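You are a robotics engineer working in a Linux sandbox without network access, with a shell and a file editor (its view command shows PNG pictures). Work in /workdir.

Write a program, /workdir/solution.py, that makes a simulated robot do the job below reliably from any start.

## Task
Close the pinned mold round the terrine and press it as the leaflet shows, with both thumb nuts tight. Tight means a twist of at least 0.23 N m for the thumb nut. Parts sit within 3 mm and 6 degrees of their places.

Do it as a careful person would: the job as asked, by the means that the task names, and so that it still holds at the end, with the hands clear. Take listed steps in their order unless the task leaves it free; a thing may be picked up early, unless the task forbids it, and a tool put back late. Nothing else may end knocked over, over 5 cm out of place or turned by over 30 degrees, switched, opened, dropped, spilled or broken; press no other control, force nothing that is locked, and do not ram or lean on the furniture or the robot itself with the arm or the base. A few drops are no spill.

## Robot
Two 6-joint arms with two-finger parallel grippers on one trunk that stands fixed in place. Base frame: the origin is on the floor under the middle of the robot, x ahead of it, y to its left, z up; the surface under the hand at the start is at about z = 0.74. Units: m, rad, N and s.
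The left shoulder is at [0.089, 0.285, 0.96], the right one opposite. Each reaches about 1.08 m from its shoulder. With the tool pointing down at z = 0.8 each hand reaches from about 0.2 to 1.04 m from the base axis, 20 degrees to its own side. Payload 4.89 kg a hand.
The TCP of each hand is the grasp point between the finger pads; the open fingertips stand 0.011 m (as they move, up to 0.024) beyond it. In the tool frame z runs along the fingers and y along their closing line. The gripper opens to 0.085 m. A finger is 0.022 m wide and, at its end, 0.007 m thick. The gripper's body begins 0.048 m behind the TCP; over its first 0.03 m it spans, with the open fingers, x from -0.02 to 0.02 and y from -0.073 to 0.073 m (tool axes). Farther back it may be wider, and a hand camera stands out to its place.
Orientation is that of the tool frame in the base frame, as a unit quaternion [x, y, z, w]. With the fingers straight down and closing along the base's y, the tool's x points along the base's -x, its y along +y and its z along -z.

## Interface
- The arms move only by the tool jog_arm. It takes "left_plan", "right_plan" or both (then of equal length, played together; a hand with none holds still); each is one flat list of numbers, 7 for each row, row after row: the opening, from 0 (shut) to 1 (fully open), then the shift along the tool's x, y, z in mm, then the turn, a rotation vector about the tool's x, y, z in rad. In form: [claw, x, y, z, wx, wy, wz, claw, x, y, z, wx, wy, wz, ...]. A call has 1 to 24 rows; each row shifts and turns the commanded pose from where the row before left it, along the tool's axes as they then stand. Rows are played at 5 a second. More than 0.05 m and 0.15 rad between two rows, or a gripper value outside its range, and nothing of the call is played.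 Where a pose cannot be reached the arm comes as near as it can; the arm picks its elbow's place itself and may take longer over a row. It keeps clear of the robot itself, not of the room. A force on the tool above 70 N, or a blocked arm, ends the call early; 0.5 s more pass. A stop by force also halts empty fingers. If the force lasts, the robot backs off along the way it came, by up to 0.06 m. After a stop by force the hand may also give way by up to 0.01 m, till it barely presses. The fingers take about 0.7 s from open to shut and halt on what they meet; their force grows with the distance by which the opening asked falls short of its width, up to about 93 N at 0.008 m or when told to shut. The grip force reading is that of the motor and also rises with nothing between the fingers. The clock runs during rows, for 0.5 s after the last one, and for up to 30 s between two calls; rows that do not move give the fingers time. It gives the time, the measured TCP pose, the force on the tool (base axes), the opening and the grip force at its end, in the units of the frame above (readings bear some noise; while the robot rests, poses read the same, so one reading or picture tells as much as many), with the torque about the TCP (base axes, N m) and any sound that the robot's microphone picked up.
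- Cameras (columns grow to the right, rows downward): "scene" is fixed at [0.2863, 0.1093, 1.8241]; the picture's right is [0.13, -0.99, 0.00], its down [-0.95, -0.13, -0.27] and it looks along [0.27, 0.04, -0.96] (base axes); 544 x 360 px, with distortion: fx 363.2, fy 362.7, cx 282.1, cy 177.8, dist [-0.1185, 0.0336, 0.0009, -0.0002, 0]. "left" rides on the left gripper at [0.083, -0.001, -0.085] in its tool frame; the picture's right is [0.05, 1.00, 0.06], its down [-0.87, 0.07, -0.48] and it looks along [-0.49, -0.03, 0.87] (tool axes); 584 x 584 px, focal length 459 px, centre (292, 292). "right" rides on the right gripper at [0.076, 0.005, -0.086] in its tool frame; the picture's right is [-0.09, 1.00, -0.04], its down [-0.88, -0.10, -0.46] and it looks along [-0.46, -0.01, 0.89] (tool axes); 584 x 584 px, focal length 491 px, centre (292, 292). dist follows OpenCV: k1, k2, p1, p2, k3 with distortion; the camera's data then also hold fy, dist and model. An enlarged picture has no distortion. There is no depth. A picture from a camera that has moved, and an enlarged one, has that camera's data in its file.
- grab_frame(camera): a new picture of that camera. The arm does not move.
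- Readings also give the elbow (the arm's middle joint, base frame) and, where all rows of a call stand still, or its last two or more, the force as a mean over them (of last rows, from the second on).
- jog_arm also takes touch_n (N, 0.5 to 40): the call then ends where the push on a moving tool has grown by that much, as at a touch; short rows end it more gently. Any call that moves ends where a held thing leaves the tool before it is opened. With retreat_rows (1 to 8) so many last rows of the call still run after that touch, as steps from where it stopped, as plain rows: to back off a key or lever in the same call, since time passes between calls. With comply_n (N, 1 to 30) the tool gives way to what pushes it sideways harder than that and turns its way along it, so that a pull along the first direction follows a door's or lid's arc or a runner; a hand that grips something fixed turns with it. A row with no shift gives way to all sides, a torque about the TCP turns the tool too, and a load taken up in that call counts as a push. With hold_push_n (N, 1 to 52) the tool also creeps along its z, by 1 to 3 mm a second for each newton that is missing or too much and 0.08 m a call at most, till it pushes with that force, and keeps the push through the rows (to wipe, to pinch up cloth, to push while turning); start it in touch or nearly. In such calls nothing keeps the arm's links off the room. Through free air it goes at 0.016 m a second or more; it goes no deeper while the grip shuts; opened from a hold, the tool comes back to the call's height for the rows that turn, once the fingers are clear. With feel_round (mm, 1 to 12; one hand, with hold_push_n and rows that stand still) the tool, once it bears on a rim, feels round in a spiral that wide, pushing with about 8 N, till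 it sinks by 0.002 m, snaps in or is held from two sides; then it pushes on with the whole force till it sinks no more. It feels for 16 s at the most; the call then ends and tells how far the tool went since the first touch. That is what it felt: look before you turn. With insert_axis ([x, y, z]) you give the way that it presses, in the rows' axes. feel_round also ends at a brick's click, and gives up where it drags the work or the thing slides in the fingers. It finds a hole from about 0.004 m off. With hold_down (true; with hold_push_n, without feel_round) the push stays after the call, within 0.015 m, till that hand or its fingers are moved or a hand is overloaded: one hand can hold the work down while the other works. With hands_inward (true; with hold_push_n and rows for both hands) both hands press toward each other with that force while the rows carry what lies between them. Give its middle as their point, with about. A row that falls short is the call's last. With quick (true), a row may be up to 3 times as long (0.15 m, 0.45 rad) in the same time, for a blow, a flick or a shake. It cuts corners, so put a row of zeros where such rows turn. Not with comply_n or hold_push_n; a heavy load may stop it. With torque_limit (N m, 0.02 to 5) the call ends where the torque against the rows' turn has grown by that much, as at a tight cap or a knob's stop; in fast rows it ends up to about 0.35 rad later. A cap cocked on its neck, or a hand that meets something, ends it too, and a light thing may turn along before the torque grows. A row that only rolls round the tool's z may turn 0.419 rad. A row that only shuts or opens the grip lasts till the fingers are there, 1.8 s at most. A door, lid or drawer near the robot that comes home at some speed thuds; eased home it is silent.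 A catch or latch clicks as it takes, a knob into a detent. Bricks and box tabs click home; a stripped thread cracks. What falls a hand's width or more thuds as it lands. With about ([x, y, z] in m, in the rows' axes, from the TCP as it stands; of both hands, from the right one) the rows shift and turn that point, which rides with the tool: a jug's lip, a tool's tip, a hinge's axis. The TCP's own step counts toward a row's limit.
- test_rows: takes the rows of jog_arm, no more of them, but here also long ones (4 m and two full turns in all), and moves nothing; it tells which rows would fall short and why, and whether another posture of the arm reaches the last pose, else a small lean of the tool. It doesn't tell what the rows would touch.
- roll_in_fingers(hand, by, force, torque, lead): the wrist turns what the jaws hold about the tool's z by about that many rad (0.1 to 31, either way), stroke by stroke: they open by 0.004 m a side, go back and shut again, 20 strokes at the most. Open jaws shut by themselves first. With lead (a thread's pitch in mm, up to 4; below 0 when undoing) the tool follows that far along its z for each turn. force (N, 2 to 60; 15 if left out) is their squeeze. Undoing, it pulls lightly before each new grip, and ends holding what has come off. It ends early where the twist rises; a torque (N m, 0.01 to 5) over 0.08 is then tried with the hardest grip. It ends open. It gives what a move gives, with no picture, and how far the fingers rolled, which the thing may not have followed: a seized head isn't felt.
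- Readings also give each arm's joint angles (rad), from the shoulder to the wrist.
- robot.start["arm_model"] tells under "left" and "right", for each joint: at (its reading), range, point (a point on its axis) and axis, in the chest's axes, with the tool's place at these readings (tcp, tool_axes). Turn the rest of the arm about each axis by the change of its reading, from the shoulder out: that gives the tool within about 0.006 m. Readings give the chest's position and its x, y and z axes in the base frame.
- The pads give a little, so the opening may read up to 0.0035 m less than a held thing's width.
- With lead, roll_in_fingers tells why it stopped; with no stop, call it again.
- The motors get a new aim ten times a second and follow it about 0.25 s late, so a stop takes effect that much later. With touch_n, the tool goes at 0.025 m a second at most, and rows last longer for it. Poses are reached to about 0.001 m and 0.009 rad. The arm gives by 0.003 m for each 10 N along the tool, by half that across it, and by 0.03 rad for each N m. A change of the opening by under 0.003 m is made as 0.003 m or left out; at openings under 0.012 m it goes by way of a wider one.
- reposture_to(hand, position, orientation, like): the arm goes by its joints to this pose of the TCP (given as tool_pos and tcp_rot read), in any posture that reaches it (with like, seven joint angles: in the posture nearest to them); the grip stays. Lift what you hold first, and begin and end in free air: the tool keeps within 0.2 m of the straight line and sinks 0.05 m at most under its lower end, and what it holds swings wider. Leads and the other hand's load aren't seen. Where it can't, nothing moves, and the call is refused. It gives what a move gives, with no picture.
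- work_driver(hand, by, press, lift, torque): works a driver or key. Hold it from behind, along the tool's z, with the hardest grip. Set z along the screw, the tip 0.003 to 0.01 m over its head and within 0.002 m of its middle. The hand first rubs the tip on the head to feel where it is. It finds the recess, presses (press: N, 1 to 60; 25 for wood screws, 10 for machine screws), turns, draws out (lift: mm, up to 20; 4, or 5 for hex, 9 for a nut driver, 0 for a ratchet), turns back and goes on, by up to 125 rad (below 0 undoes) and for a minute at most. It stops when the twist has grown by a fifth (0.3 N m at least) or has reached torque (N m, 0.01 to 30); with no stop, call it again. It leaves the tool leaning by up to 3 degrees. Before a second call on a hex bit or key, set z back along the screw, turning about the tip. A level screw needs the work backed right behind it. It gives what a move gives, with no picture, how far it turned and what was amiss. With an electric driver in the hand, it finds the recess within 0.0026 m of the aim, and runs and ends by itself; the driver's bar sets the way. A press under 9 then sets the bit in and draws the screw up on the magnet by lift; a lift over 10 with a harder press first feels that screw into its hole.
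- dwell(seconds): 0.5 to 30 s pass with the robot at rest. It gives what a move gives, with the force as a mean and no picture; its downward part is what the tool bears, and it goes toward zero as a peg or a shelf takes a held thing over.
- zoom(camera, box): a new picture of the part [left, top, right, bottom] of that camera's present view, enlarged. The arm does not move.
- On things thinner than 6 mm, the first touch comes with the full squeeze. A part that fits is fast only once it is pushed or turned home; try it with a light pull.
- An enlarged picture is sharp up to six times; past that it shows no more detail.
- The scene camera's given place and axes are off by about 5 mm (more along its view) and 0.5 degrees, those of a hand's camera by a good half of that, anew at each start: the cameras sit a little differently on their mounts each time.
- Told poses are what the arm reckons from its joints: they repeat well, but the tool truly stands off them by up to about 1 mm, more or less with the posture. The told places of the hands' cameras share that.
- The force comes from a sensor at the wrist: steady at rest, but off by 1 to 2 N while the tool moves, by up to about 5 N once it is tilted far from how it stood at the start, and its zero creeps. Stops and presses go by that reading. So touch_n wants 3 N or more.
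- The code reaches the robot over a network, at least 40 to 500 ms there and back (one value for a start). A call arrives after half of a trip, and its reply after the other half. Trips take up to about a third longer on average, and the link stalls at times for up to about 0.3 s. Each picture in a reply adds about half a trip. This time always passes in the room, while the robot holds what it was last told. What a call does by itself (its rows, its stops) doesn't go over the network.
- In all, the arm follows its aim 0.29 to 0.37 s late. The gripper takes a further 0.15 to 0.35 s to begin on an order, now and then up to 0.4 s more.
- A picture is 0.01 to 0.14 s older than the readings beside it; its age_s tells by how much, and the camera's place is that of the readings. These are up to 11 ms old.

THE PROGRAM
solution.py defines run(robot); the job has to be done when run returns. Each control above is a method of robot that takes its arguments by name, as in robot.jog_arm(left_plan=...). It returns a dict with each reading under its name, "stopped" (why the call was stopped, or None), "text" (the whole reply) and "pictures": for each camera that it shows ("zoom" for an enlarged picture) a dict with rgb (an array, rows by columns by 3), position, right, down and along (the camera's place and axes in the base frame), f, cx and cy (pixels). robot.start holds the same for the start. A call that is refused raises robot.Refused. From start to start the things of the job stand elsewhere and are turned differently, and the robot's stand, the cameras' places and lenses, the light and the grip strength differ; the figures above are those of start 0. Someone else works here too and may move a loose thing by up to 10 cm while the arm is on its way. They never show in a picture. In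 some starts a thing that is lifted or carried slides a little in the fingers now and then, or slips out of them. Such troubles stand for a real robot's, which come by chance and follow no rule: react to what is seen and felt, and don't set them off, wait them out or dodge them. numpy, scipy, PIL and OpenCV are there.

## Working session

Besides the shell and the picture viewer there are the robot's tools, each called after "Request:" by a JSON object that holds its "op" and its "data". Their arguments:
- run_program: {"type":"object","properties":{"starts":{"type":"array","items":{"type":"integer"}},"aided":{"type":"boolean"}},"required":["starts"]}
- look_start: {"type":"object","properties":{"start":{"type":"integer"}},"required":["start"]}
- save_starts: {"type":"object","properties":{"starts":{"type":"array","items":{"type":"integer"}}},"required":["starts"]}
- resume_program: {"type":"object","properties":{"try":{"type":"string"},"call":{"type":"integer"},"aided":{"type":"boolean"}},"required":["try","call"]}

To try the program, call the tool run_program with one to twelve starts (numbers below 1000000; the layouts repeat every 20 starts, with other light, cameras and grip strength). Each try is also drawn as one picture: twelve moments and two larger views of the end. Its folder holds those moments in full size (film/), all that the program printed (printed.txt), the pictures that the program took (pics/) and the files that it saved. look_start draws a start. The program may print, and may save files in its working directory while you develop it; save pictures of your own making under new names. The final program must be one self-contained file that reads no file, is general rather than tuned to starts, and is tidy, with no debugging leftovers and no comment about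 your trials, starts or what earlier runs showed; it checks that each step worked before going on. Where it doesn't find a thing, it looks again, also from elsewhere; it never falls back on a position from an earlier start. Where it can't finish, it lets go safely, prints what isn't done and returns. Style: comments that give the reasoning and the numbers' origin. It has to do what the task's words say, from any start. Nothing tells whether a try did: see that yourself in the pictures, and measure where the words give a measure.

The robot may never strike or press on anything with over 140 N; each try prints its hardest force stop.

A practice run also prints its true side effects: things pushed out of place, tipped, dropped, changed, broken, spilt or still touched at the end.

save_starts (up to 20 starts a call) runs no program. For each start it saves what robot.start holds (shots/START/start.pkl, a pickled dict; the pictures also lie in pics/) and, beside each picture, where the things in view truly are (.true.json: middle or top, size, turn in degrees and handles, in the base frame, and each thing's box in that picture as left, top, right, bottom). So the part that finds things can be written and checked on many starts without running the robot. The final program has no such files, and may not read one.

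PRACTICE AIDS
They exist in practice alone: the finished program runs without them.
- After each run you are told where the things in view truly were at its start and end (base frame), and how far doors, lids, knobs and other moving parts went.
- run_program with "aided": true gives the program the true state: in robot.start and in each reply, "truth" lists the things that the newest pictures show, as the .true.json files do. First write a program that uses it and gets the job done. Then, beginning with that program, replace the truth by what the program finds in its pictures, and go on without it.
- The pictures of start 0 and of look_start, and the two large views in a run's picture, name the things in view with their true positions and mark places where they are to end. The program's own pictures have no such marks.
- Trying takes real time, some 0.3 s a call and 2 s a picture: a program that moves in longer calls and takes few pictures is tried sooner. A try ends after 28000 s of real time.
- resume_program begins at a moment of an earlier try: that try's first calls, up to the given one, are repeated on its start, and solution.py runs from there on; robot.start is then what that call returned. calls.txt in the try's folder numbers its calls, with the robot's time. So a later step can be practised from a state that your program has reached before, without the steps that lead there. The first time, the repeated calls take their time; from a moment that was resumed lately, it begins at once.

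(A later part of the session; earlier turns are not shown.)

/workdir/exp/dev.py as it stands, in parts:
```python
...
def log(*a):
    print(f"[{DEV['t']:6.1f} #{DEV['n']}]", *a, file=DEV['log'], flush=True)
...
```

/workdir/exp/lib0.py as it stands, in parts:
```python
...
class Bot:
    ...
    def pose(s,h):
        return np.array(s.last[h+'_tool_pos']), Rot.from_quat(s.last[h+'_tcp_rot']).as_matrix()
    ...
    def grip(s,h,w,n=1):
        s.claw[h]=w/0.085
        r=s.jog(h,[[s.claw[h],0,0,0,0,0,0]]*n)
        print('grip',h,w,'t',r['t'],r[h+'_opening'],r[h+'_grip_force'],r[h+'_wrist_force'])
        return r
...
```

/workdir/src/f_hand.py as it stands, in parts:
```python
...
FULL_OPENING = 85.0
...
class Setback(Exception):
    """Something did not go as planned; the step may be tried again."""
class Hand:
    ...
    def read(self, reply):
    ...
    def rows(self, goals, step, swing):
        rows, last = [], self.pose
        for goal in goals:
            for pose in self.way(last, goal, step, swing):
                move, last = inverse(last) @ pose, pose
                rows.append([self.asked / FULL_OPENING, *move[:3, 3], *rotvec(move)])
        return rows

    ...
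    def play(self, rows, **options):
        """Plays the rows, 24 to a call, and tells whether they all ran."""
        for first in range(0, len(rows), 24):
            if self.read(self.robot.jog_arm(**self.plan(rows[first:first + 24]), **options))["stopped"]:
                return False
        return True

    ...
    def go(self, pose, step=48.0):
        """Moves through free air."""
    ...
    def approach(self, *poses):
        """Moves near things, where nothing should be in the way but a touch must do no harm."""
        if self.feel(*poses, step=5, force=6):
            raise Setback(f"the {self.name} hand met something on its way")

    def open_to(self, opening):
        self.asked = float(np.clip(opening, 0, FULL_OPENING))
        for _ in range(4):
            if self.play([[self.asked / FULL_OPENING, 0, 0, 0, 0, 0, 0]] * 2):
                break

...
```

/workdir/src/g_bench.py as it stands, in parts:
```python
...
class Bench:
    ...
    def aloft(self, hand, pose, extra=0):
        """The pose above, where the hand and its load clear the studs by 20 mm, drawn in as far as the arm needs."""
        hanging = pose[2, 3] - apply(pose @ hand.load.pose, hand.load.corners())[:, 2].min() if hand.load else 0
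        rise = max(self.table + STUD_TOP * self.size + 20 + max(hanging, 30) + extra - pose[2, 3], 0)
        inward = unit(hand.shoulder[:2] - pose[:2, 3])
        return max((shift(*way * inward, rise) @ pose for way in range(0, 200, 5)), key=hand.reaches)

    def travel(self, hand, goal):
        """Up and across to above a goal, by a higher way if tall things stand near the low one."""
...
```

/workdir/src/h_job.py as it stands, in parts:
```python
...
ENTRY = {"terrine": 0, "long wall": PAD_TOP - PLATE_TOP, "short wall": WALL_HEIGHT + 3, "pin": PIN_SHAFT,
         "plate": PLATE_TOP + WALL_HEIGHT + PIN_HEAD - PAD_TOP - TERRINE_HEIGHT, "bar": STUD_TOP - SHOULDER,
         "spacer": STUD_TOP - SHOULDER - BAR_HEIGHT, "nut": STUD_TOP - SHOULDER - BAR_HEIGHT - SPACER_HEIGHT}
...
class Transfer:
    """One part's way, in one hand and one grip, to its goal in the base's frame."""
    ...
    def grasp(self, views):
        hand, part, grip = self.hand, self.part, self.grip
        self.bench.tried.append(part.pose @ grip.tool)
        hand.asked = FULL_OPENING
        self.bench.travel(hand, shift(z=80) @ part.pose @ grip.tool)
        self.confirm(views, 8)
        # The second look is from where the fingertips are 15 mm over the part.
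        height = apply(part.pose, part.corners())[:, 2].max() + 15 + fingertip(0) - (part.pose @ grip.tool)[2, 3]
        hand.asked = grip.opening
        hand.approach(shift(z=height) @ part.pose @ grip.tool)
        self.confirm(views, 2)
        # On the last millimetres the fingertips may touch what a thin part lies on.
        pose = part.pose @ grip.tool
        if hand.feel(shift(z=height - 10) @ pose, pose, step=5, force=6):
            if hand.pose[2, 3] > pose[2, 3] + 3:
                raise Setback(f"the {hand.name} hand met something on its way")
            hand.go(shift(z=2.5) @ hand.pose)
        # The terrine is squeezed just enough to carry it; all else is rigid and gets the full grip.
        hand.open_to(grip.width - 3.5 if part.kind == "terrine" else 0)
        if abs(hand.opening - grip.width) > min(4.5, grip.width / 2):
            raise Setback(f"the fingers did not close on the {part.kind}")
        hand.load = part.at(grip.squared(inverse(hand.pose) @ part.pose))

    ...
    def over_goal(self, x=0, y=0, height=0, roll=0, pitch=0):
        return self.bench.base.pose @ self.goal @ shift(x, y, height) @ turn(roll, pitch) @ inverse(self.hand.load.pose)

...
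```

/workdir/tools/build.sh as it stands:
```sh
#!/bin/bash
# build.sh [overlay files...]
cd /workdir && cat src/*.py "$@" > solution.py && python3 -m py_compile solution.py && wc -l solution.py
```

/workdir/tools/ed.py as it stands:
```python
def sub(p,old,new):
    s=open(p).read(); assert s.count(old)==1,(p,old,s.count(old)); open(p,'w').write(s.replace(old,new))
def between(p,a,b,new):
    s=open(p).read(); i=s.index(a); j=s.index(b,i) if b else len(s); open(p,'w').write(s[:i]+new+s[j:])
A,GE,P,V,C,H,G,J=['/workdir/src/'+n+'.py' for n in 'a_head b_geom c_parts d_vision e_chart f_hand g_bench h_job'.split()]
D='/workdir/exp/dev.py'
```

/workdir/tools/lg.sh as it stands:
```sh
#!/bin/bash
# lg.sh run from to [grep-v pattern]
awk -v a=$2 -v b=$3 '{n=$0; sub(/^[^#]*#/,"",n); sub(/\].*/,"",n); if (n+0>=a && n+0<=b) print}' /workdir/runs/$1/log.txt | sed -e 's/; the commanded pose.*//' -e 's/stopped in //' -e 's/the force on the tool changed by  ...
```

```bash
cd /workdir && tools/lg.sh 019_start54 64 74 | cut -c1-200;  tools/lg.sh 019_start54 124 129 | cut -c1-200; tools/lg.sh 019_start54 180 190 | cut -c1-200; tools/lg.sh 019_start54 238 256 | cut -c1-200; ls runs/019_start54 | grep terr
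```

```text
[#64] go r [541 -340 1075] err [-1.8 0.7 1.1] [1 -1 -4] F [0.1 0.3 0.9] w 85.3 
[#64] CAL size 1.0225 base [505.5 -40.5 733.4] [0 -0 135] [array([-0.83, -3.51, -2.35]), array([-0.39, 2.61, -4 ])] ba837:0.78 ba838:0.76 ba888:0.76 ba888:0.80 ba871:0.70 ba874:0.68 pa123:0.92 pa123:0
[#64] SURVEY 16 loose 3195 clutter cpu 37 bar[697 -145 2] rack[814 -23 3] plate[545 -410 6] terri[782 -374 5] long [586 267 0] long [702 219 1] short[841 188 1] short[476 115 1] pin[819 38 10] pin[808
[#64] CHOOSE terrine [782 -374 738] right lean 0 at [0 -0 35] goal [0 0 16]
[#65] go r [784 -374 929] err [0.8 -0.7 0.1] [-5 3 2] F [0.5 0 -0.2] w 85.3 
[#66] confirm terrine [-0.3 -1.5 -2.4] [-20 -21 7] z 1.8 te112:0.82
[#67] feel r [784 -374 824] err [0 0.1 -0.8] [-1 1 -4] F [0.6 0.7 0.7] w 85.3 
[#68] confirm terrine [-0 -0.6 -0.6] [-18 5 -2] z 1.1 te112:0.81 te168:0.86
[#69] feel r [784 -374 769] err [-0.3 -0 -0.1] [-4 -1 6] F [0.6 0.3 -0.1] w 85.3 
[#70] open_to 55.8 -> 57.7 F [-0.6 0.2 0.9]
[#71] STOP jog_arm row 6 (right hand): the held thing left the tool
[#71] SETBACK the terrine slipped out of the fingers
[#71] go r [784 -375 829] err [0.1 -0.1 -0.5] [3 -0 -0] F [0.4 0.2 0.4] w 60.1 
[#72] open_to 67.1 -> 67.1 F [0.4 0.1 0.7]
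[#73] go r [784 -374 929] err [-0.3 0.2 0.2] [-0 -0 0] F [0.4 0 -1 ] w 67.1 
[#74] go r [361 -415 1090] err [0.5 -0.2 0 ] [-4 -4 0] F [0.9 0.6 -0.5] w 85.3 
[#124] go l [502 262 1088] err [0.7 -0.2 0.1] [1 1 -2] F [-2.6 -1 -0.9] w 85.3 
[#124] CHOOSE terrine [781 -374 736] right lean 0 at [-0 0 35] goal [0 0 16]
[#125] go r [780 -375 930] err [-1.7 -1.2 -1.1] [-2 0 3] F [0.4 -0.6 -0.3] w 85.3 
[#126] confirm terrine [-1.1 -1.2 -0.4] [-28 11 4] z 0.1 te112:0.83
[#127] feel r [782 -375 827] err [0.5 -0.5 0.8] [6 6 -1] F [1.6 -0.5 -0.3] w 85.3 
[#128] SETBACK the terrine is not where it was
[#128] confirm terrine [0.1 -0.7 -0.3] [-19 -6 -1] z -0.2 te132:0.84 te166:0.01
[#129] open_to 92.3 -> 85.3 F [1.6 -0.4 -0.5]
[#180] SURVEY 16 loose 3051 clutter cpu 28 bar[697 -145 -3] rack[814 -23 1] plate[545 -411 3] terri[790 -444 1] long [586 267 -2] long [703 219 -2] short[841 189 -1] short[476 115 0] pin[808 -82 5] pi
[#181] go l [501 263 1088] err [-0.1 0.8 -0.6] [-1 -1 1] F [-2.4 -0.7 -0.7] w 85.3 
[#181] CHOOSE terrine [790 -444 737] right lean 0 at [0 -0 35] goal [0 0 16]
[#182] go r [791 -448 933] err [0.1 -3.4 0.9] [-2 2 0] F [0.5 -0.4 -0.3] w 85.3 
[#183] go r [792 -443 931] err [1 1.3 -0.7] [-5 2 0] F [0.2 -0.9 -0.3] w 85.3 
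[#184] confirm terrine [-0.3 -0.3 -1.9] [-1 -11 2] z -1.8 te112:0.84
[#185] feel r [792 -445 824] err [1.1 0.2 0.3] [1 -2 -2] F [0.3 -0.5 -0.7] w 85.3 
[#186] confirm terrine [-0.4 -0 0.1] [3 2 -0] z -1.8 te132:0.73 te168:0.85
[#187] feel r [791 -445 769] err [-0.2 0.1 0.1] [3 -5 -2] F [0.3 -0.5 0.4] w 85.3 
[#188] open_to 55.8 -> 54.3 F [0.9 -0.5 -0.1]
[#188] SETBACK the fingers did not close on the terrine
[#189] open_to 66.3 -> 66.0 F [-0.3 -0.8 0.3]
[#190] go r [791 -445 932] err [0.2 0 0.3] [0 0 -0] F [0.9 -0.3 -0.1] w 66.0 
[#239] go r [384 -471 1093] err [0 0.7 -0.3] [-5 3 -2] F [1.1 0.6 0.1] w 85.3 
[#240] SURVEY 16 loose 3090 clutter cpu 28 bar[697 -145 -2] rack[814 -22 1] plate[545 -410 3] terri[790 -444 0] long [586 267 -2] long [703 219 -2] short[841 189 -1] short[476 115 -1] pin[809 -83 6] p
[#241] go l [500 263 1089] err [-1.3 0.9 0 ] [-8 7 -1] F [-2.3 -0.3 -0.2] w 85.3 
[#241] CHOOSE terrine [790 -444 736] right lean 0 at [-0 0 35] goal [0 0 16]
[#242] go r [791 -443 932] err [0 0.7 0.7] [4 1 3] F [0 0.2 0.5] w 85.3 
[#243] confirm terrine [-1.6 -1 -0.4] [-27 16 0] z -1.0 te112:0.83
[#244] feel r [791 -445 826] err [-0.3 -0.3 0.4] [-3 2 -0] F [1.2 -0.1 -0.5] w 85.3 
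[#245] confirm terrine [0.6 0.6 -0.6] [9 -11 1] z -1.6 te132:0.69 te166:0.76
[#246] feel r [791 -444 769] err [0.5 0.4 -0 ] [-3 -4 -0] F [0.8 -0.3 -0.3] w 85.3 
[#247] open_to 55.8 -> 57.2 F [1.8 -0.2 -0.3]
[#248] go r [791 -444 829] err [-0.1 0.6 -0.4] [-0 -0 0] F [-0.1 -0.3 -4.9] w 57.2 
[#249] go r [792 -444 938] err [0.7 -0.6 0.5] [-0 -0 0] F [0.6 -0.4 -4.2] w 57.2 
[#250] go r [505 -39 938] err [-0.5 0.7 1.6] [2 3 -5] F [0.5 -0.1 -4.6] w 57.2 
[#252] measure terrine dbase [-0.6 -0.2 -1.7] [-0 -0 -0] dpart [-0.3 0.2 -0.3] [2 -9 2] OFF [0.6 0.9 152.7] [4 -7 -7] te95:0.86 ba25:0.92 te119:0.81 ba874:0.74 [0.75, 0.75, 0.83, 0.83, 0.82]
[#254] feel r [505 -41 790] err [0.6 -0.3 -0.7] [-3 -2 3] F [0.1 -0.1 -5.4] w 57.2 
[#256] measure terrine dbase [0.2 0.1 -0.3] [0 -0 -0] dpart [0.1 0.2 0.2] [3 3 1] OFF [0.4 -0.3 4.6] [-5 2 4] te95:0.95 ba102:0.98 te104:0.83 ba677:0.75 [0.68, 0.73, 0.88, 0.88, 0.88]
o066_rterrine.jpg
o068_rterrine.jpg
o126_rterrine.jpg
o128_rterrine.jpg
o184_rterrine.jpg
o186_rterrine.jpg
o243_rterrine.jpg
o245_rterrine.jpg
o252_mterrine.jpg
o256_mterrine.jpg
o261_iterrine.jpg
```

```bash
cd /workdir && cat exp/drop.py; cat tools/fp.py; cat tools/p3.py; cat tools/pl.py; cat tools/mosaic.py
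```

```text
# ======================= drop experiment =======================
_take = Transfer.take; COUNT = collections.Counter()
def take(s):
    _take(s); b, h, kind = s.bench, s.hand, s.part.kind
    COUNT[kind] += 1; rng = np.random.default_rng(int(b.size * 1e5) + len(kind))
    if COUNT[kind] == {'long wall': rng.integers(1, 3), 'short wall': rng.integers(1, 3), 'pin': rng.integers(1, 5), 'spacer': 1}.get(kind):
        top = b.aloft(h, h.pose); a = {'long wall': 0.3, 'pin': 0.1, 'spacer': 0.6}.get(kind, 0) * rng.choice([-1, 1])
        h.go(top); h.go(shift(z=20) @ top @ turn(x=a))
        if kind == 'long wall': h.feel(shift(z=-70) @ h.pose, step=5, force=6)
        log('DROP', kind); load, h.load = h.load, None; h.open_to(s.grip.width + 8); h.go(top)
        raise Setback('test drop ' + kind)
Transfer.take = take
"""Offline find_parts on survey records: run[:index]; lists accepted parts and the best rejected ones."""
exec(open('/workdir/tools/off.py').read())
_ref=Bench.refine; SC={}
def ref(s,part,*a):
    L=_ref(s,part,*a); SC[part]=match(L); part.n=len(L); return L
Bench.refine=ref
def show(p,B): m=p.middle(); return f"{'F' if tilt_of(p.pose)>1 else ''}({m[0]:.0f},{m[1]:.0f},{m[2]-B.table:.0f}){100*SC[p]:.0f}/{p.n}"
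def surveyed(arg):
    run,_,i=arg.partition(':'); R=[x for x in records(run) if x['tag']=='survey']; r=R[int(i or -1)]; B,views=mkbench(r); B.loose=[] if r is R[0] else [Body(k,B.shapes[k],p) for k,p in R[0]['loose']]; SC.clear()
    B.find_parts(views[::2]); return B,views,r
if sys.argv[0].endswith('fp.py'):
  for arg in sys.argv[1:]:
    t0=time.time(); B,views,r=surveyed(arg); print('==',arg,len(B.loose),round(time.time()-t0))
    for k in STOCK:
        acc=[p for p in B.loose if p.kind==k]; rej=sorted([p for p in SC if p.kind==k and p not in acc and B.has_room(p)],key=SC.get)[::-1]
        alt=sorted([p for p in SC if p.kind==k and any(norm(p.middle()[:2]-q.middle()[:2])<40 and abs(p.pose[2,:3]@q.pose[2,:3]-1)>.3 for q in acc)],key=SC.get)[::-1]
        if k=='terrine' or len(acc)<STOCK[k] or any(tilt_of(p.pose)>1 or SC[p]<.6 for p in acc): print('  ',k[:5],*[show(p,B) for p in acc],'| rej',*[show(p,B) for p in rej[:1]])
exec(open('/workdir/tools/off.py').read())
_match=match; MM=[]
def match(l): MM.append(round(_match(l),2)); return _match(l)
def recal(r):
    r.setdefault('loose',[]); r.setdefault('placed',[])
    B,views=mkbench(r)
    for h in B.hands: h.mount=Unknown(h.told_mount,[3,3,7,.006,.006,.006])
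    for v in views: v.error=Unknown(np.eye(4),0)
    B.set_base(B.size*(1+r.get('dz',0)/-470),shift(z=r.get('dz',0))@B.base.pose); MM.clear()
    B.calibrate([v for v in views if v.focal<650],[v for v in views if v.focal>650])
    return B,views
if __name__=='__main__':
  for run in sys.argv[1:]:
    r=[x for x in records(run) if x['tag']=='cal'][0]; out=[]
    for r['dz'] in (-8,0,8):
        t0=time.time()
        try: B,views=recal(r); out.append(f'{B.size:.4f} {B.table:.1f}')
        except Setback: out.append('fail')
    print(run,out,MM[-10:],round(time.time()-t0,1),[h.mount.offset[:3].round(1) for h in B.hands],np.abs([v.error.offset[:3] for v in views]).max().round(1))
"""Offline planning on survey records."""
import sys; args=sys.argv[1:]; sys.argv=['x']
exec(open('/workdir/tools/fp.py').read())
def d(B,T):
    if T is None: return 'None'
    take,put=T.part.pose@T.grip.tool,B.base.pose@T.goal@T.grip.tool; pts=B.obstacles(T.part)
    return f"{T.hand.name[0]}{np.degrees(tilt_of(take@DOWN)):.0f}>{np.degrees(tilt_of(put@DOWN)):.0f} at{(T.grip.tool@T.grip.pinch)[:3,3].round().astype(int)} c{T.hand.crowding(take,T.grip.opening,pts)}/{T.hand.crowding(put,T.grip.width+7,pts)} w{apply(put,WRIST)[:2].round().astype(int)}"
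for arg in args:
    B,views,r=surveyed(arg); print('==',arg); allp=list(B.loose)
    for p in allp:
        if tilt_of(p.pose)<1 and not (p.kind=='bar' and '72' in arg): continue
        kind=p.kind; seat=dict(STEPS)[kind][0]; seat=shift(*(B.size-1)*seat[:3,3])@seat; t0=time.time()
        B.loose=[q for q in allp if q is p or q.kind!=kind]; s=show(p,B)
        if kind in PASSING_HOLDS:
            meetings=[inverse(B.base.pose)@shift(520,0,B.table+300)@turn(z=y) for y in ANY_WAY]
            T=choose(B,kind,meetings[:12//(SYMMETRY[kind] or 12)],PASSING_HOLDS[kind]); s+=' '+d(B,T)
            if T:
                old=p.pose; p.pose=B.base.pose@T.goal; T.hand.pose=p.pose@T.grip.tool; T.hand.opening=T.grip.width; B.giver=T.hand
                s+=' then '+d(B,choose(B,kind,[seat],HOLDS[kind])); B.giver=None; p.pose=old
        else:
            pl=B.bare_places(kind); pl+=[q@shift(z=6)@turn(z=y)@turn(y=.5) for q in pl for y in ANY_WAY[::3] if kind!='bar']; T=choose(B,kind,[inverse(B.base.pose)@q for q in pl],HOLDS[kind]+DETOUR_HOLDS[kind]); s+=f' {len(pl)} places '+d(B,T)+(f' to {(B.base.pose@T.goal)[:2,3]} {np.degrees(yaw_of(B.base.pose@T.goal)):.0f}' if T else '')
        print('  ',kind[:5],s,f'{time.time()-t0:.0f}s')
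exec(open('/workdir/tools/off.py').read())
ims=[]
for run in sys.argv[1:]:
    r=[x for x in records(run) if x['tag']=='survey'][-1]; B,views=mkbench(r)
    plane=shift(1000,480,B.table)@turn(z=-np.pi/2)@turn(x=np.pi); size=(960,680)
    out=np.zeros((680,960,3),np.float32); best=np.full((680,960),1e9); yy,xx=np.mgrid[:680,:960]
    for v in views:
        t,seen=v.flattened(plane,1.0,size); e=(inverse(plane)@v.now())[:2,3]; d=np.where(seen>0,np.hypot(xx-e[0],yy-e[1]),1e9); m=d<best; out[m]=t[m]; best=np.minimum(d,best)
    im=np.clip(np.exp(out)-25,0,255)[...,::-1].astype(np.uint8).copy(); cv2.putText(im,run,(10,30),0,1,(255,255,255),2); ims.append(im)
while len(ims)%2: ims.append(0*ims[0])
cv2.imwrite('/workdir/v/a.png',np.vstack([np.hstack(ims[i:i+2]) for i in range(0,len(ims),2)]))
```

```bash
cd /workdir && cat > exp/drop2.py <<'EOF'

# ======================= drop experiment: on the way and over the mold =======================
_put_in = Transfer.put_in; _fit_part = fit_part; SEEN = collections.Counter(); NOW = {}
def put_in(s):
    b, h, kind = s.bench, s.hand, s.part.kind
    if NOW.pop('drop', False):
        rng = NOW['rng']; u = rng.random(); start, goal = b.aloft(h, h.pose), b.aloft(h, s.over_goal())
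        if u < 0.6:
            h.go(start); rows = h.rows([goal], 48, 0.148); at = int(len(rows) * rng.uniform(0.55, 1))
            for row in rows[at:]: row[0] = min((s.grip.width + 9) / FULL_OPENING, 1)
            h.load = None; h.play(rows[:at + 3])
        else:
            b.travel(h, goal)
            if u > 0.85: h.approach(s.over_goal(height=b.size * ENTRY[kind] + 35))
        log('DROP', kind, round(u, 2), h.pose[:3, 3].round()); h.load = None; h.open_to(s.grip.width + 9); h.go(b.aloft(h, h.pose))
        raise Setback('test drop ' + kind)
    _put_in(s)
Transfer.put_in = put_in
def fit_part(bench, kind, seat):
    key = kind, *seat[:2, 3].round(); SEEN[key] += 1
    if 'rng' not in NOW:
        NOW['rng'] = np.random.default_rng(int(bench.size * 1e5)); NOW['first'] = NOW['rng'].choice([2, 4, 6, 9])
    if SEEN[key] == 1 and len(SEEN) >= NOW['first']: NOW['drop'] = NOW['rng'].random() < (0.4 if kind == 'pin' else 0.7)
    if SEEN[key] > 3:
        log('SETBACK GIVEUP', kind)
        if kind == 'pin': return
        raise RuntimeError('gave up')
    _fit_part(bench, kind, seat)
EOF
cat > /tmp/e2.py <<'EOF'
exec(open('/workdir/tools/ed.py').read())
sub(J,'min(4.5, grip.width / 2)','min(6, grip.width / 2)')
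EOF
python3 /tmp/e2.py; tools/build.sh exp/dev.py exp/drop2.py && python3 -c "import solution"; df -h /workdir | tail -1; du -sh runs
```

```text
1644 solution.py
/dev/vda        252G  7.7G   74G  10% /
5.7G	runs
```

Request:
{"op": "run_program", "data": {"starts": [0,1,2,5,6,7,8,9], "aided": true}}

```text
start 0: the program ran to its end; ended at 728 s after 464 calls; force stops 0; side effects: none; picture: runs/020_start0/film.png
truly, at the start (base frame, m): terrine press base middle [0.47, 0.104, 0.814], turned -139.0 degrees; pork terrine middle [0.623, -0.177, 0.77], turned 174.0 degrees; long mold wall middle [0.57, 0.409, 0.772], turned -79.0 degrees; long mold wall middle [0.609, 0.431, 0.772], turned -79.0 degrees; short mold wall middle [0.766, 0.391, 0.772], turned -98.0 degrees; short mold wall middle [0.501, 0.404, 0.772], turned -146.0 degrees; mold pin middle [0.825, 0.207, 0.791], turned -88.0 degrees; mold pin middle [0.827, 0.165, 0.791], turned -88.0 degrees; mold pin middle [0.829, 0.123, 0.791], turned -88.0 degrees; mold pin middle [0.831, 0.081, 0.791], turned -88.0 degrees; pressing plate middle [0.819, -0.198, 0.76], turned -78.0 degrees; press bar middle [0.717, 0.192, 0.746], turned -87.0 degrees; press spacer middle [0.709, -0.067, 0.746], turned 130.0 degrees; press spacer middle [0.949, -0.171, 0.746], turned -94.0 degrees; thumb nut middle [0.788, -0.013, 0.749], turned -125.0 degrees; thumb nut middle [0.8, 0.435, 0.749], turned -102.0 degrees
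truly, at the end (base frame, m): terrine press base middle [0.47, 0.104, 0.814], turned -139.0 degrees; pork terrine middle [0.47, 0.105, 0.782], turned -139.0 degrees; long mold wall middle [0.494, 0.077, 0.783], turned -139.0 degrees; long mold wall middle [0.447, 0.132, 0.783], turned -139.0 degrees; short mold wall middle [0.544, 0.17, 0.783], turned 41.0 degrees; short mold wall middle [0.373, 0.04, 0.787], turned -128.0 degrees; mold pin middle [0.825, 0.207, 0.791], turned -88.0 degrees; mold pin middle [0.827, 0.165, 0.791], turned -88.0 degrees; mold pin middle [0.829, 0.123, 0.791], turned -88.0 degrees; mold pin middle [0.831, 0.081, 0.791], turned -88.0 degrees; pressing plate middle [0.819, -0.198, 0.76], turned -78.0 degrees; press bar middle [0.719, 0.192, 0.746], turned -87.0 degrees; press spacer middle [0.709, -0.067, 0.746], turned 130.0 degrees; press spacer middle [0.949, -0.171, 0.746], turned -94.0 degrees; thumb nut middle [0.788, -0.013, 0.749], turned -125.0 degrees; thumb nut middle [0.8, 0.435, 0.749], turned -102.0 degrees
Setback: test drop long wall
Setback: test drop short wall
Setback: test drop short wall
Setback: the short wall is not where it was
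Setback: the short wall is not where it was
ack (most recent call last):
  File "solution.py", line 1613, in run
    try: _run(Spy(robot))
         ~~~~^^^^^^^^^^^^
  File "solution.py", line 1491, in run
    work(bench, kind, shift(*(bench.size - 1) * seat[:3, 3]) @ seat)
    ~~~~^^^^^^^^^^^^^^^^^^^^^^^^^^^^^^^^^^^^^^^^^^^^^^^^^^^^^^^^^^^^
  File "solution.py", line 1643, in fit_part
    raise RuntimeError('gave up')
RuntimeError: gave up

time 728.0 calls 464

start 1: the program ran to its end; ended at 1671 s after 1168 calls; force stops 0; side effects: none; picture: runs/020_start1/film.png
truly, at the start (base frame, m): terrine press base middle [0.447, -0.017, 0.825], turned 177.0 degrees; pork terrine middle [0.769, -0.442, 0.775], turned -14.0 degrees; long mold wall middle [0.517, 0.284, 0.782], turned -106.0 degrees; long mold wall middle [0.622, 0.218, 0.782], turned -93.0 degrees; short mold wall middle [0.833, 0.277, 0.782], turned -145.0 degrees; short mold wall middle [0.697, 0.227, 0.782], turned -60.0 degrees; mold pin middle [0.784, -0.022, 0.801], turned -93.0 degrees; mold pin middle [0.782, -0.065, 0.801], turned -93.0 degrees; mold pin middle [0.78, -0.108, 0.801], turned -93.0 degrees; mold pin middle [0.778, -0.15, 0.801], turned -93.0 degrees; pressing plate middle [0.447, -0.264, 0.777], turned -50.0 degrees; press bar middle [0.695, -0.002, 0.755], turned -95.0 degrees; press spacer middle [0.608, -0.139, 0.755], turned -114.0 degrees; press spacer middle [0.687, -0.277, 0.755], turned -53.0 degrees; thumb nut middle [0.769, -0.309, 0.758], turned 20.0 degrees; thumb nut middle [0.448, 0.162, 0.758], turned -69.0 degrees
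truly, at the end (base frame, m): terrine press base middle [0.447, -0.017, 0.825], turned 177.0 degrees; pork terrine middle [0.447, -0.016, 0.792], turned -3.0 degrees; long mold wall middle [0.445, -0.053, 0.793], turned 177.0 degrees; long mold wall middle [0.45, 0.02, 0.793], turned 177.0 degrees; short mold wall middle [0.346, -0.01, 0.793], turned 177.0 degrees; short mold wall middle [0.548, -0.022, 0.793], turned -4.0 degrees; mold pin middle [0.346, 0.026, 0.799], turned -65.0 degrees; mold pin middle [0.774, -0.057, 0.82], turned -93.0 degrees; mold pin middle [0.553, 0.014, 0.799], turned -103.0 degrees; mold pin middle [0.342, -0.047, 0.799], turned -84.0 degrees; pressing plate middle [0.446, -0.021, 0.842], turned -2.0 degrees; press bar middle [0.695, -0.002, 0.755], turned -95.0 degrees; press spacer middle [0.608, -0.139, 0.755], turned -114.0 degrees; press spacer middle [0.687, -0.277, 0.755], turned -53.0 degrees; thumb nut middle [0.769, -0.309, 0.758], turned 20.0 degrees; thumb nut middle [0.448, 0.162, 0.758], turned -69.0 degrees
Setback: test drop pin
Setback: the pin does not go in
Setback: the pin does not go in
Setback: the right hand met something on its way
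Setback: no pin was found that a hand can get at
Setback: no pin was found that a hand can get at
Setback: no pin was found that a hand can get at
Setback: test drop plate
Setback: no plate was found that a hand can get at
Setback: no plate was found that a hand can get at
ack (most recent call last):
  File "solution.py", line 1613, in run
    try: _run(Spy(robot))
         ~~~~^^^^^^^^^^^^
  File "solution.py", line 1491, in run
    work(bench, kind, shift(*(bench.size - 1) * seat[:3, 3]) @ seat)
    ~~~~^^^^^^^^^^^^^^^^^^^^^^^^^^^^^^^^^^^^^^^^^^^^^^^^^^^^^^^^^^^^
  File "solution.py", line 1643, in fit_part
    raise RuntimeError('gave up')
RuntimeError: gave up

time 1670.5 calls 1168

start 2: the program ran to its end; ended at 938 s after 601 calls; force stops 0; side effects: press side0 was dropped, not set down; picture: runs/020_start2/film.png
truly, at the start (base frame, m): terrine press base middle [0.493, -0.095, 0.815], turned -104.0 degrees; pork terrine middle [0.554, -0.38, 0.77], turned -68.0 degrees; long mold wall middle [0.563, 0.183, 0.776], turned -73.0 degrees; long mold wall middle [0.713, 0.174, 0.776], turned -106.0 degrees; short mold wall middle [0.993, 0.097, 0.776], turned -170.0 degrees; short mold wall middle [0.732, -0.009, 0.776], turned 60.0 degrees; mold pin middle [0.901, -0.092, 0.794], turned -121.0 degrees; mold pin middle [0.881, -0.124, 0.794], turned -121.0 degrees; mold pin middle [0.861, -0.157, 0.794], turned -121.0 degrees; mold pin middle [0.842, -0.189, 0.794], turned -121.0 degrees; pressing plate middle [0.823, -0.518, 0.765], turned 109.0 degrees; press bar middle [0.788, -0.138, 0.752], turned -106.0 degrees; press spacer middle [0.708, -0.139, 0.752], turned -31.0 degrees; press spacer middle [0.746, 0.099,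 0.752], turned 19.0 degrees; thumb nut middle [0.651, -0.175, 0.755], turned -138.0 degrees; thumb nut middle [0.746, 0.146, 0.755], turned 6.0 degrees
truly, at the end (base frame, m): terrine press base middle [0.493, -0.095, 0.815], turned -104.0 degrees; pork terrine middle [0.493, -0.095, 0.785], turned 75.0 degrees; long mold wall middle [0.412, -0.072, 0.753], turned -106.0 degrees; long mold wall middle [0.462, -0.087, 0.786], turned -104.0 degrees; short mold wall middle [0.993, 0.097, 0.776], turned -170.0 degrees; short mold wall middle [0.732, -0.009, 0.776], turned 60.0 degrees; mold pin middle [0.901, -0.092, 0.794], turned -121.0 degrees; mold pin middle [0.881, -0.124, 0.794], turned -121.0 degrees; pressing plate middle [0.823, -0.518, 0.765], turned 109.0 degrees; press bar middle [0.788, -0.138, 0.752], turned -106.0 degrees; press spacer middle [0.708, -0.139, 0.752], turned -31.0 degrees; press spacer middle [0.746, 0.099, 0.752], turned 19.0 degrees; thumb nut middle [0.651, -0.175, 0.755], turned -138.0 degrees; thumb nut middle [0.746, 0.146, 0.755], turned 6.0 degrees
Setback: the terrine slipped out of the fingers
Setback: the terrine slipped out of the fingers
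Setback: the long wall slipped out of the fingers
Setback: no long wall was found that a hand can get at
Setback: no long wall was found that a hand can get at
Setback: no long wall was found that a hand can get at
ack (most recent call last):
  File "solution.py", line 1613, in run
    try: _run(Spy(robot))
         ~~~~^^^^^^^^^^^^
  File "solution.py", line 1491, in run
    work(bench, kind, shift(*(bench.size - 1) * seat[:3, 3]) @ seat)
    ~~~~^^^^^^^^^^^^^^^^^^^^^^^^^^^^^^^^^^^^^^^^^^^^^^^^^^^^^^^^^^^^
  File "solution.py", line 1643, in fit_part
    raise RuntimeError('gave up')
RuntimeError: gave up

time 937.9 calls 601

start 5: the program ran to its end; ended at 1070 s after 606 calls; force stops 0; side effects: none; picture: runs/020_start5/film.png
truly, at the start (base frame, m): terrine press base middle [0.46, -0.04, 0.802], turned 90.0 degrees; pork terrine middle [0.421, -0.412, 0.763], turned -18.0 degrees; long mold wall middle [0.419, 0.31, 0.764], turned -81.0 degrees; long mold wall middle [0.547, 0.228, 0.764], turned -86.0 degrees; short mold wall middle [0.706, 0.172, 0.764], turned -85.0 degrees; short mold wall middle [0.656, 0.245, 0.764], turned -68.0 degrees; mold pin middle [0.759, 0.066, 0.781], turned -96.0 degrees; mold pin middle [0.755, 0.028, 0.781], turned -96.0 degrees; mold pin middle [0.749, -0.01, 0.781], turned -96.0 degrees; mold pin middle [0.747, -0.048, 0.781], turned -96.0 degrees; pressing plate middle [0.631, -0.343, 0.752], turned -98.0 degrees; press bar middle [0.685, -0.043, 0.74], turned -84.0 degrees; press spacer middle [0.557, -0.122, 0.74], turned -121.0 degrees; press spacer middle [0.834, 0.231, 0.74], turned -19.0 degrees; thumb nut middle [0.725, -0.261, 0.742], turned 65.0 degrees; thumb nut middle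 [0.78, -0.4, 0.742], turned 81.0 degrees
truly, at the end (base frame, m): terrine press base middle [0.46, -0.04, 0.802], turned 90.0 degrees; pork terrine middle [0.461, -0.04, 0.772], turned 90.0 degrees; long mold wall middle [0.493, -0.04, 0.773], turned -90.0 degrees; long mold wall middle [0.428, -0.04, 0.773], turned -90.0 degrees; short mold wall middle [0.46, 0.051, 0.773], turned 91.0 degrees; short mold wall middle [0.46, -0.13, 0.773], turned -91.0 degrees; mold pin middle [0.428, 0.053, 0.779], turned -120.0 degrees; mold pin middle [0.493, 0.053, 0.779], turned -90.0 degrees; mold pin middle [0.492, -0.133, 0.779], turned -118.0 degrees; mold pin middle [0.428, -0.132, 0.779], turned -88.0 degrees; pressing plate middle [0.596, -0.106, 0.751], turned -93.0 degrees; press bar middle [0.685, -0.043, 0.74], turned -84.0 degrees; press spacer middle [0.662, -0.128, 0.74], turned -78.0 degrees; press spacer middle [0.834, 0.231, 0.74], turned -19.0 degrees; thumb nut middle [0.725, -0.261, 0.742], turned 65.0 degrees; thumb nut middle [0.78, -0.4, 0.742], turned 81.0 degrees
Setback: the short wall slipped out of the fingers
Setback: test drop plate
Setback: no plate was found that a hand can get at
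Setback: no plate was found that a hand can get at
ack (most recent call last):
  File "solution.py", line 1613, in run
    try: _run(Spy(robot))
         ~~~~^^^^^^^^^^^^
  File "solution.py", line 1491, in run
    work(bench, kind, shift(*(bench.size - 1) * seat[:3, 3]) @ seat)
    ~~~~^^^^^^^^^^^^^^^^^^^^^^^^^^^^^^^^^^^^^^^^^^^^^^^^^^^^^^^^^^^^
  File "solution.py", line 1643, in fit_part
    raise RuntimeError('gave up')
RuntimeError: gave up

time 1069.9 calls 606

start 6: the program ran to its end; ended at 1106 s after 597 calls; force stops 0; side effects: press end0 was dropped, not set down; picture: runs/020_start6/film.png
truly, at the start (base frame, m): terrine press base middle [0.559, -0.058, 0.817], turned -87.0 degrees; pork terrine middle [0.799, -0.429, 0.769], turned -174.0 degrees; long mold wall middle [0.519, 0.242, 0.776], turned -86.0 degrees; long mold wall middle [0.615, 0.226, 0.776], turned -98.0 degrees; short mold wall middle [0.692, 0.32, 0.776], turned 151.0 degrees; short mold wall middle [0.34, -0.007, 0.776], turned 136.0 degrees; mold pin middle [0.75, -0.03, 0.795], turned -91.0 degrees; mold pin middle [0.75, -0.072, 0.795], turned -91.0 degrees; mold pin middle [0.749, -0.113, 0.795], turned -91.0 degrees; mold pin middle [0.749, -0.155, 0.795], turned -91.0 degrees; pressing plate middle [0.653, -0.405, 0.764], turned 83.0 degrees; press bar middle [0.692, 0.01, 0.75], turned -101.0 degrees; press spacer middle [0.827, -0.315, 0.75], turned -82.0 degrees; press spacer middle [0.75, 0.018, 0.75], turned 82.0 degrees; thumb nut middle [0.727, -0.246, 0.753], turned -13.0 degrees; thumb nut middle [0.803, 0.242, 0.753], turned -21.0 degrees
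truly, at the end (base frame, m): terrine press base middle [0.559, -0.058, 0.817], turned -87.0 degrees; pork terrine middle [0.555, -0.061, 0.785], turned 93.0 degrees; long mold wall middle [0.523, -0.06, 0.786], turned -87.0 degrees; long mold wall middle [0.594, -0.057, 0.786], turned -87.0 degrees; short mold wall middle [0.545, -0.076, 0.826], turned 3.0 degrees; short mold wall middle [0.553, 0.039, 0.786], turned 92.0 degrees; mold pin middle [0.75, -0.03, 0.795], turned -91.0 degrees; mold pin middle [0.75, -0.072, 0.795], turned -91.0 degrees; mold pin middle [0.749, -0.113, 0.795], turned -91.0 degrees; mold pin middle [0.749, -0.155, 0.795], turned -91.0 degrees; pressing plate middle [0.653, -0.405, 0.764], turned 83.0 degrees; press bar middle [0.692, 0.01, 0.75], turned -101.0 degrees; press spacer middle [0.827, -0.315, 0.75], turned -82.0 degrees; press spacer middle [0.75, 0.018, 0.75], turned 82.0 degrees; thumb nut middle [0.727, -0.246, 0.753], turned -13.0 degrees; thumb nut middle [0.803, 0.242, 0.753], turned -21.0 degrees
Setback: the terrine is not where it was
Setback: the right hand met something on its way
Setback: the long wall slipped out of the fingers
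Setback: test drop short wall
Setback: no short wall was found that a hand can get at
Setback: the short wall is not where it was
ack (most recent call last):
  File "solution.py", line 1613, in run
    try: _run(Spy(robot))
         ~~~~^^^^^^^^^^^^
  File "solution.py", line 1491, in run
    work(bench, kind, shift(*(bench.size - 1) * seat[:3, 3]) @ seat)
    ~~~~^^^^^^^^^^^^^^^^^^^^^^^^^^^^^^^^^^^^^^^^^^^^^^^^^^^^^^^^^^^^
  File "solution.py", line 1643, in fit_part
    raise RuntimeError('gave up')
RuntimeError: gave up

time 1105.1 calls 597

start 7: the program ran to its end; ended at 487 s after 290 calls; force stops 0; side effects: none; picture: runs/020_start7/film.png
truly, at the start (base frame, m): terrine press base middle [0.478, 0.06, 0.807], turned 169.0 degrees; pork terrine middle [0.574, -0.195, 0.765], turned -139.0 degrees; long mold wall middle [0.577, 0.282, 0.765], turned -97.0 degrees; long mold wall middle [0.629, 0.35, 0.765], turned -76.0 degrees; short mold wall middle [0.401, 0.244, 0.765], turned -7.0 degrees; short mold wall middle [0.755, 0.29, 0.765], turned -53.0 degrees; mold pin middle [0.793, 0.088, 0.784], turned -91.0 degrees; mold pin middle [0.791, 0.045, 0.784], turned -91.0 degrees; mold pin middle [0.79, 0.003, 0.784], turned -91.0 degrees; mold pin middle [0.789, -0.039, 0.784], turned -91.0 degrees; pressing plate middle [0.757, -0.281, 0.752], turned -97.0 degrees; press bar middle [0.696, -0.004, 0.739], turned -74.0 degrees; press spacer middle [0.702, 0.234, 0.739], turned 15.0 degrees; press spacer middle [0.796, -0.166, 0.739], turned 175.0 degrees; thumb nut middle [0.826, 0.344, 0.741], turned -143.0 degrees; thumb nut middle [0.904, -0.32, 0.741], turned -118.0 degrees
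truly, at the end (base frame, m): terrine press base middle [0.478, 0.06, 0.807], turned 169.0 degrees; pork terrine middle [0.478, 0.057, 0.775], turned 167.0 degrees; long mold wall middle [0.53, 0.153, 0.743], turned -176.0 degrees; long mold wall middle [0.629, 0.351, 0.765], turned -76.0 degrees; short mold wall middle [0.401, 0.244, 0.765], turned -7.0 degrees; short mold wall middle [0.755, 0.29, 0.765], turned -53.0 degrees; mold pin middle [0.793, 0.088, 0.784], turned -91.0 degrees; mold pin middle [0.791, 0.045, 0.784], turned -91.0 degrees; mold pin middle [0.79, 0.003, 0.784], turned -91.0 degrees; mold pin middle [0.789, -0.039, 0.784], turned -91.0 degrees; pressing plate middle [0.757, -0.281, 0.752], turned -97.0 degrees; press bar middle [0.696, -0.004, 0.739], turned -74.0 degrees; press spacer middle [0.702, 0.234, 0.739], turned 15.0 degrees; press spacer middle [0.796, -0.166, 0.739], turned 175.0 degrees; thumb nut middle [0.826, 0.344, 0.741], turned -143.0 degrees; thumb nut middle [0.904, -0.32, 0.741], turned -118.0 degrees
Setback: test drop long wall
Setback: the left hand met something on its way
Setback: the left hand met something on its way
ack (most recent call last):
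  File "solution.py", line 1613, in run
    try: _run(Spy(robot))
         ~~~~^^^^^^^^^^^^
  File "solution.py", line 1491, in run
    work(bench, kind, shift(*(bench.size - 1) * seat[:3, 3]) @ seat)
    ~~~~^^^^^^^^^^^^^^^^^^^^^^^^^^^^^^^^^^^^^^^^^^^^^^^^^^^^^^^^^^^^
  File "solution.py", line 1643, in fit_part
    raise RuntimeError('gave up')
RuntimeError: gave up

time 486.8 calls 290

start 8: the program ran to its end; ended at 1135 s after 614 calls; force stops 0; side effects: none; picture: runs/020_start8/film.png
truly, at the start (base frame, m): terrine press base middle [0.482, -0.021, 0.819], turned -28.0 degrees; pork terrine middle [0.394, -0.312, 0.775], turned -20.0 degrees; long mold wall middle [0.572, 0.304, 0.777], turned -102.0 degrees; long mold wall middle [0.639, 0.298, 0.777], turned -109.0 degrees; short mold wall middle [0.433, 0.179, 0.777], turned 180.0 degrees; short mold wall middle [0.745, 0.382, 0.777], turned -70.0 degrees; mold pin middle [0.772, -0.036, 0.796], turned -106.0 degrees; mold pin middle [0.761, -0.078, 0.796], turned -106.0 degrees; mold pin middle [0.748, -0.117, 0.796], turned -106.0 degrees; mold pin middle [0.737, -0.158, 0.796], turned -106.0 degrees; pressing plate middle [0.67, -0.305, 0.764], turned -95.0 degrees; press bar middle [0.681, 0.026, 0.751], turned -93.0 degrees; press spacer middle [0.724, 0.281, 0.751], turned -136.0 degrees; press spacer middle [0.79, 0.091, 0.751], turned 40.0 degrees; thumb nut middle [0.863, 0.293, 0.753], turned 83.0 degrees; thumb nut middle [0.77, -0.269, 0.753], turned -125.0 degrees
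truly, at the end (base frame, m): terrine press base middle [0.482, -0.021, 0.819], turned -28.0 degrees; long mold wall middle [0.499, 0.011, 0.788], turned 153.0 degrees; long mold wall middle [0.466, -0.053, 0.788], turned 153.0 degrees; short mold wall middle [0.394, 0.025, 0.788], turned 152.0 degrees; short mold wall middle [0.571, -0.067, 0.788], turned -28.0 degrees; mold pin middle [0.376, -0.006, 0.794], turned -87.0 degrees; mold pin middle [0.556, -0.1, 0.794], turned -84.0 degrees; mold pin middle [0.409, 0.057, 0.794], turned -27.0 degrees; mold pin middle [0.59, -0.037, 0.794], turned -94.0 degrees; pressing plate middle [0.483, -0.02, 0.832], turned -27.0 degrees; press bar middle [0.556, 0.089, 0.757], turned -44.0 degrees; press spacer middle [0.724, 0.281, 0.751], turned -136.0 degrees; press spacer middle [0.79, 0.091, 0.751], turned 40.0 degrees; thumb nut middle [0.863, 0.293, 0.753], turned 83.0 degrees; thumb nut middle [0.77, -0.269, 0.753], turned -125.0 degrees; small yellow board middle [0.47, -0.352, 0.749], turned 66.0 degrees
Setback: the terrine is not where it was
Setback: test drop bar
Setback: no bar was found that a hand can get at
Setback: no bar was found that a hand can get at
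ack (most recent call last):
  File "solution.py", line 1613, in run
    try: _run(Spy(robot))
         ~~~~^^^^^^^^^^^^
  File "solution.py", line 1491, in run
    work(bench, kind, shift(*(bench.size - 1) * seat[:3, 3]) @ seat)
    ~~~~^^^^^^^^^^^^^^^^^^^^^^^^^^^^^^^^^^^^^^^^^^^^^^^^^^^^^^^^^^^^
  File "solution.py", line 1643, in fit_part
    raise RuntimeError('gave up')
RuntimeError: gave up

time 1134.1 calls 614

start 9: the program ran to its end; ended at 2016 s after 1178 calls; force stops 0; side effects: press pin0 was dropped, not set down; picture: runs/020_start9/film.png
truly, at the start (base frame, m): terrine press base middle [0.439, -0.003, 0.801], turned -160.0 degrees; pork terrine middle [0.432, -0.289, 0.754], turned 91.0 degrees; long mold wall middle [0.535, 0.287, 0.761], turned -100.0 degrees; long mold wall middle [0.598, 0.289, 0.761], turned -85.0 degrees; short mold wall middle [0.737, 0.288, 0.761], turned 61.0 degrees; short mold wall middle [0.36, 0.314, 0.761], turned -68.0 degrees; mold pin middle [0.734, 0.063, 0.779], turned -101.0 degrees; mold pin middle [0.728, 0.023, 0.779], turned -101.0 degrees; mold pin middle [0.721, -0.016, 0.779], turned -101.0 degrees; mold pin middle [0.713, -0.056, 0.779], turned -101.0 degrees; pressing plate middle [0.704, -0.283, 0.749], turned -72.0 degrees; press bar middle [0.643, 0.012, 0.736], turned -87.0 degrees; press spacer middle [0.83, -0.294, 0.736], turned 80.0 degrees; press spacer middle [0.56, -0.199, 0.736], turned -48.0 degrees; thumb nut middle [0.823, 0.22, 0.739], turned -134.0 degrees; thumb nut middle [0.367, 0.169, 0.739], turned -41.0 degrees
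truly, at the end (base frame, m): terrine press base middle [0.439, -0.003, 0.801], turned -160.0 degrees; long mold wall middle [0.427, 0.029, 0.771], turned -161.0 degrees; long mold wall middle [0.45, -0.036, 0.771], turned -160.0 degrees; short mold wall middle [0.527, 0.028, 0.771], turned 20.0 degrees; short mold wall middle [0.35, -0.035, 0.771], turned -161.0 degrees; mold pin middle [0.586, 0.058, 0.746], turned 107.0 degrees; pressing plate middle [0.438, -0.003, 0.813], turned 19.0 degrees; press bar middle [0.643, 0.012, 0.736], turned -87.0 degrees; press spacer middle [0.83, -0.294, 0.736], turned 80.0 degrees; press spacer middle [0.56, -0.199, 0.736], turned -48.0 degrees; thumb nut middle [0.823, 0.22, 0.739], turned -134.0 degrees; thumb nut middle [0.367, 0.169, 0.739], turned -41.0 degrees; small yellow board middle [0.548, -0.368, 0.734], turned -113.0 degrees
Setback: the long wall slipped out of the fingers
Setback: test drop pin
Setback: test drop pin
Setback: the pin does not go in
Setback: the pin does not go in
Setback: no pin was found that a hand can get at
Setback: no pin was found that a hand can get at
Setback: no pin was found that a hand can get at
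Setback: the plate is not where it was
Setback: test drop plate
Setback: no plate was found that a hand can get at
ack (most recent call last):
  File "solution.py", line 1613, in run
    try: _run(Spy(robot))
         ~~~~^^^^^^^^^^^^
  File "solution.py", line 1491, in run
    work(bench, kind, shift(*(bench.size - 1) * seat[:3, 3]) @ seat)
    ~~~~^^^^^^^^^^^^^^^^^^^^^^^^^^^^^^^^^^^^^^^^^^^^^^^^^^^^^^^^^^^^
  File "solution.py", line 1643, in fit_part
    raise RuntimeError('gave up')
RuntimeError: gave up

time 2016.0 calls 1178
```

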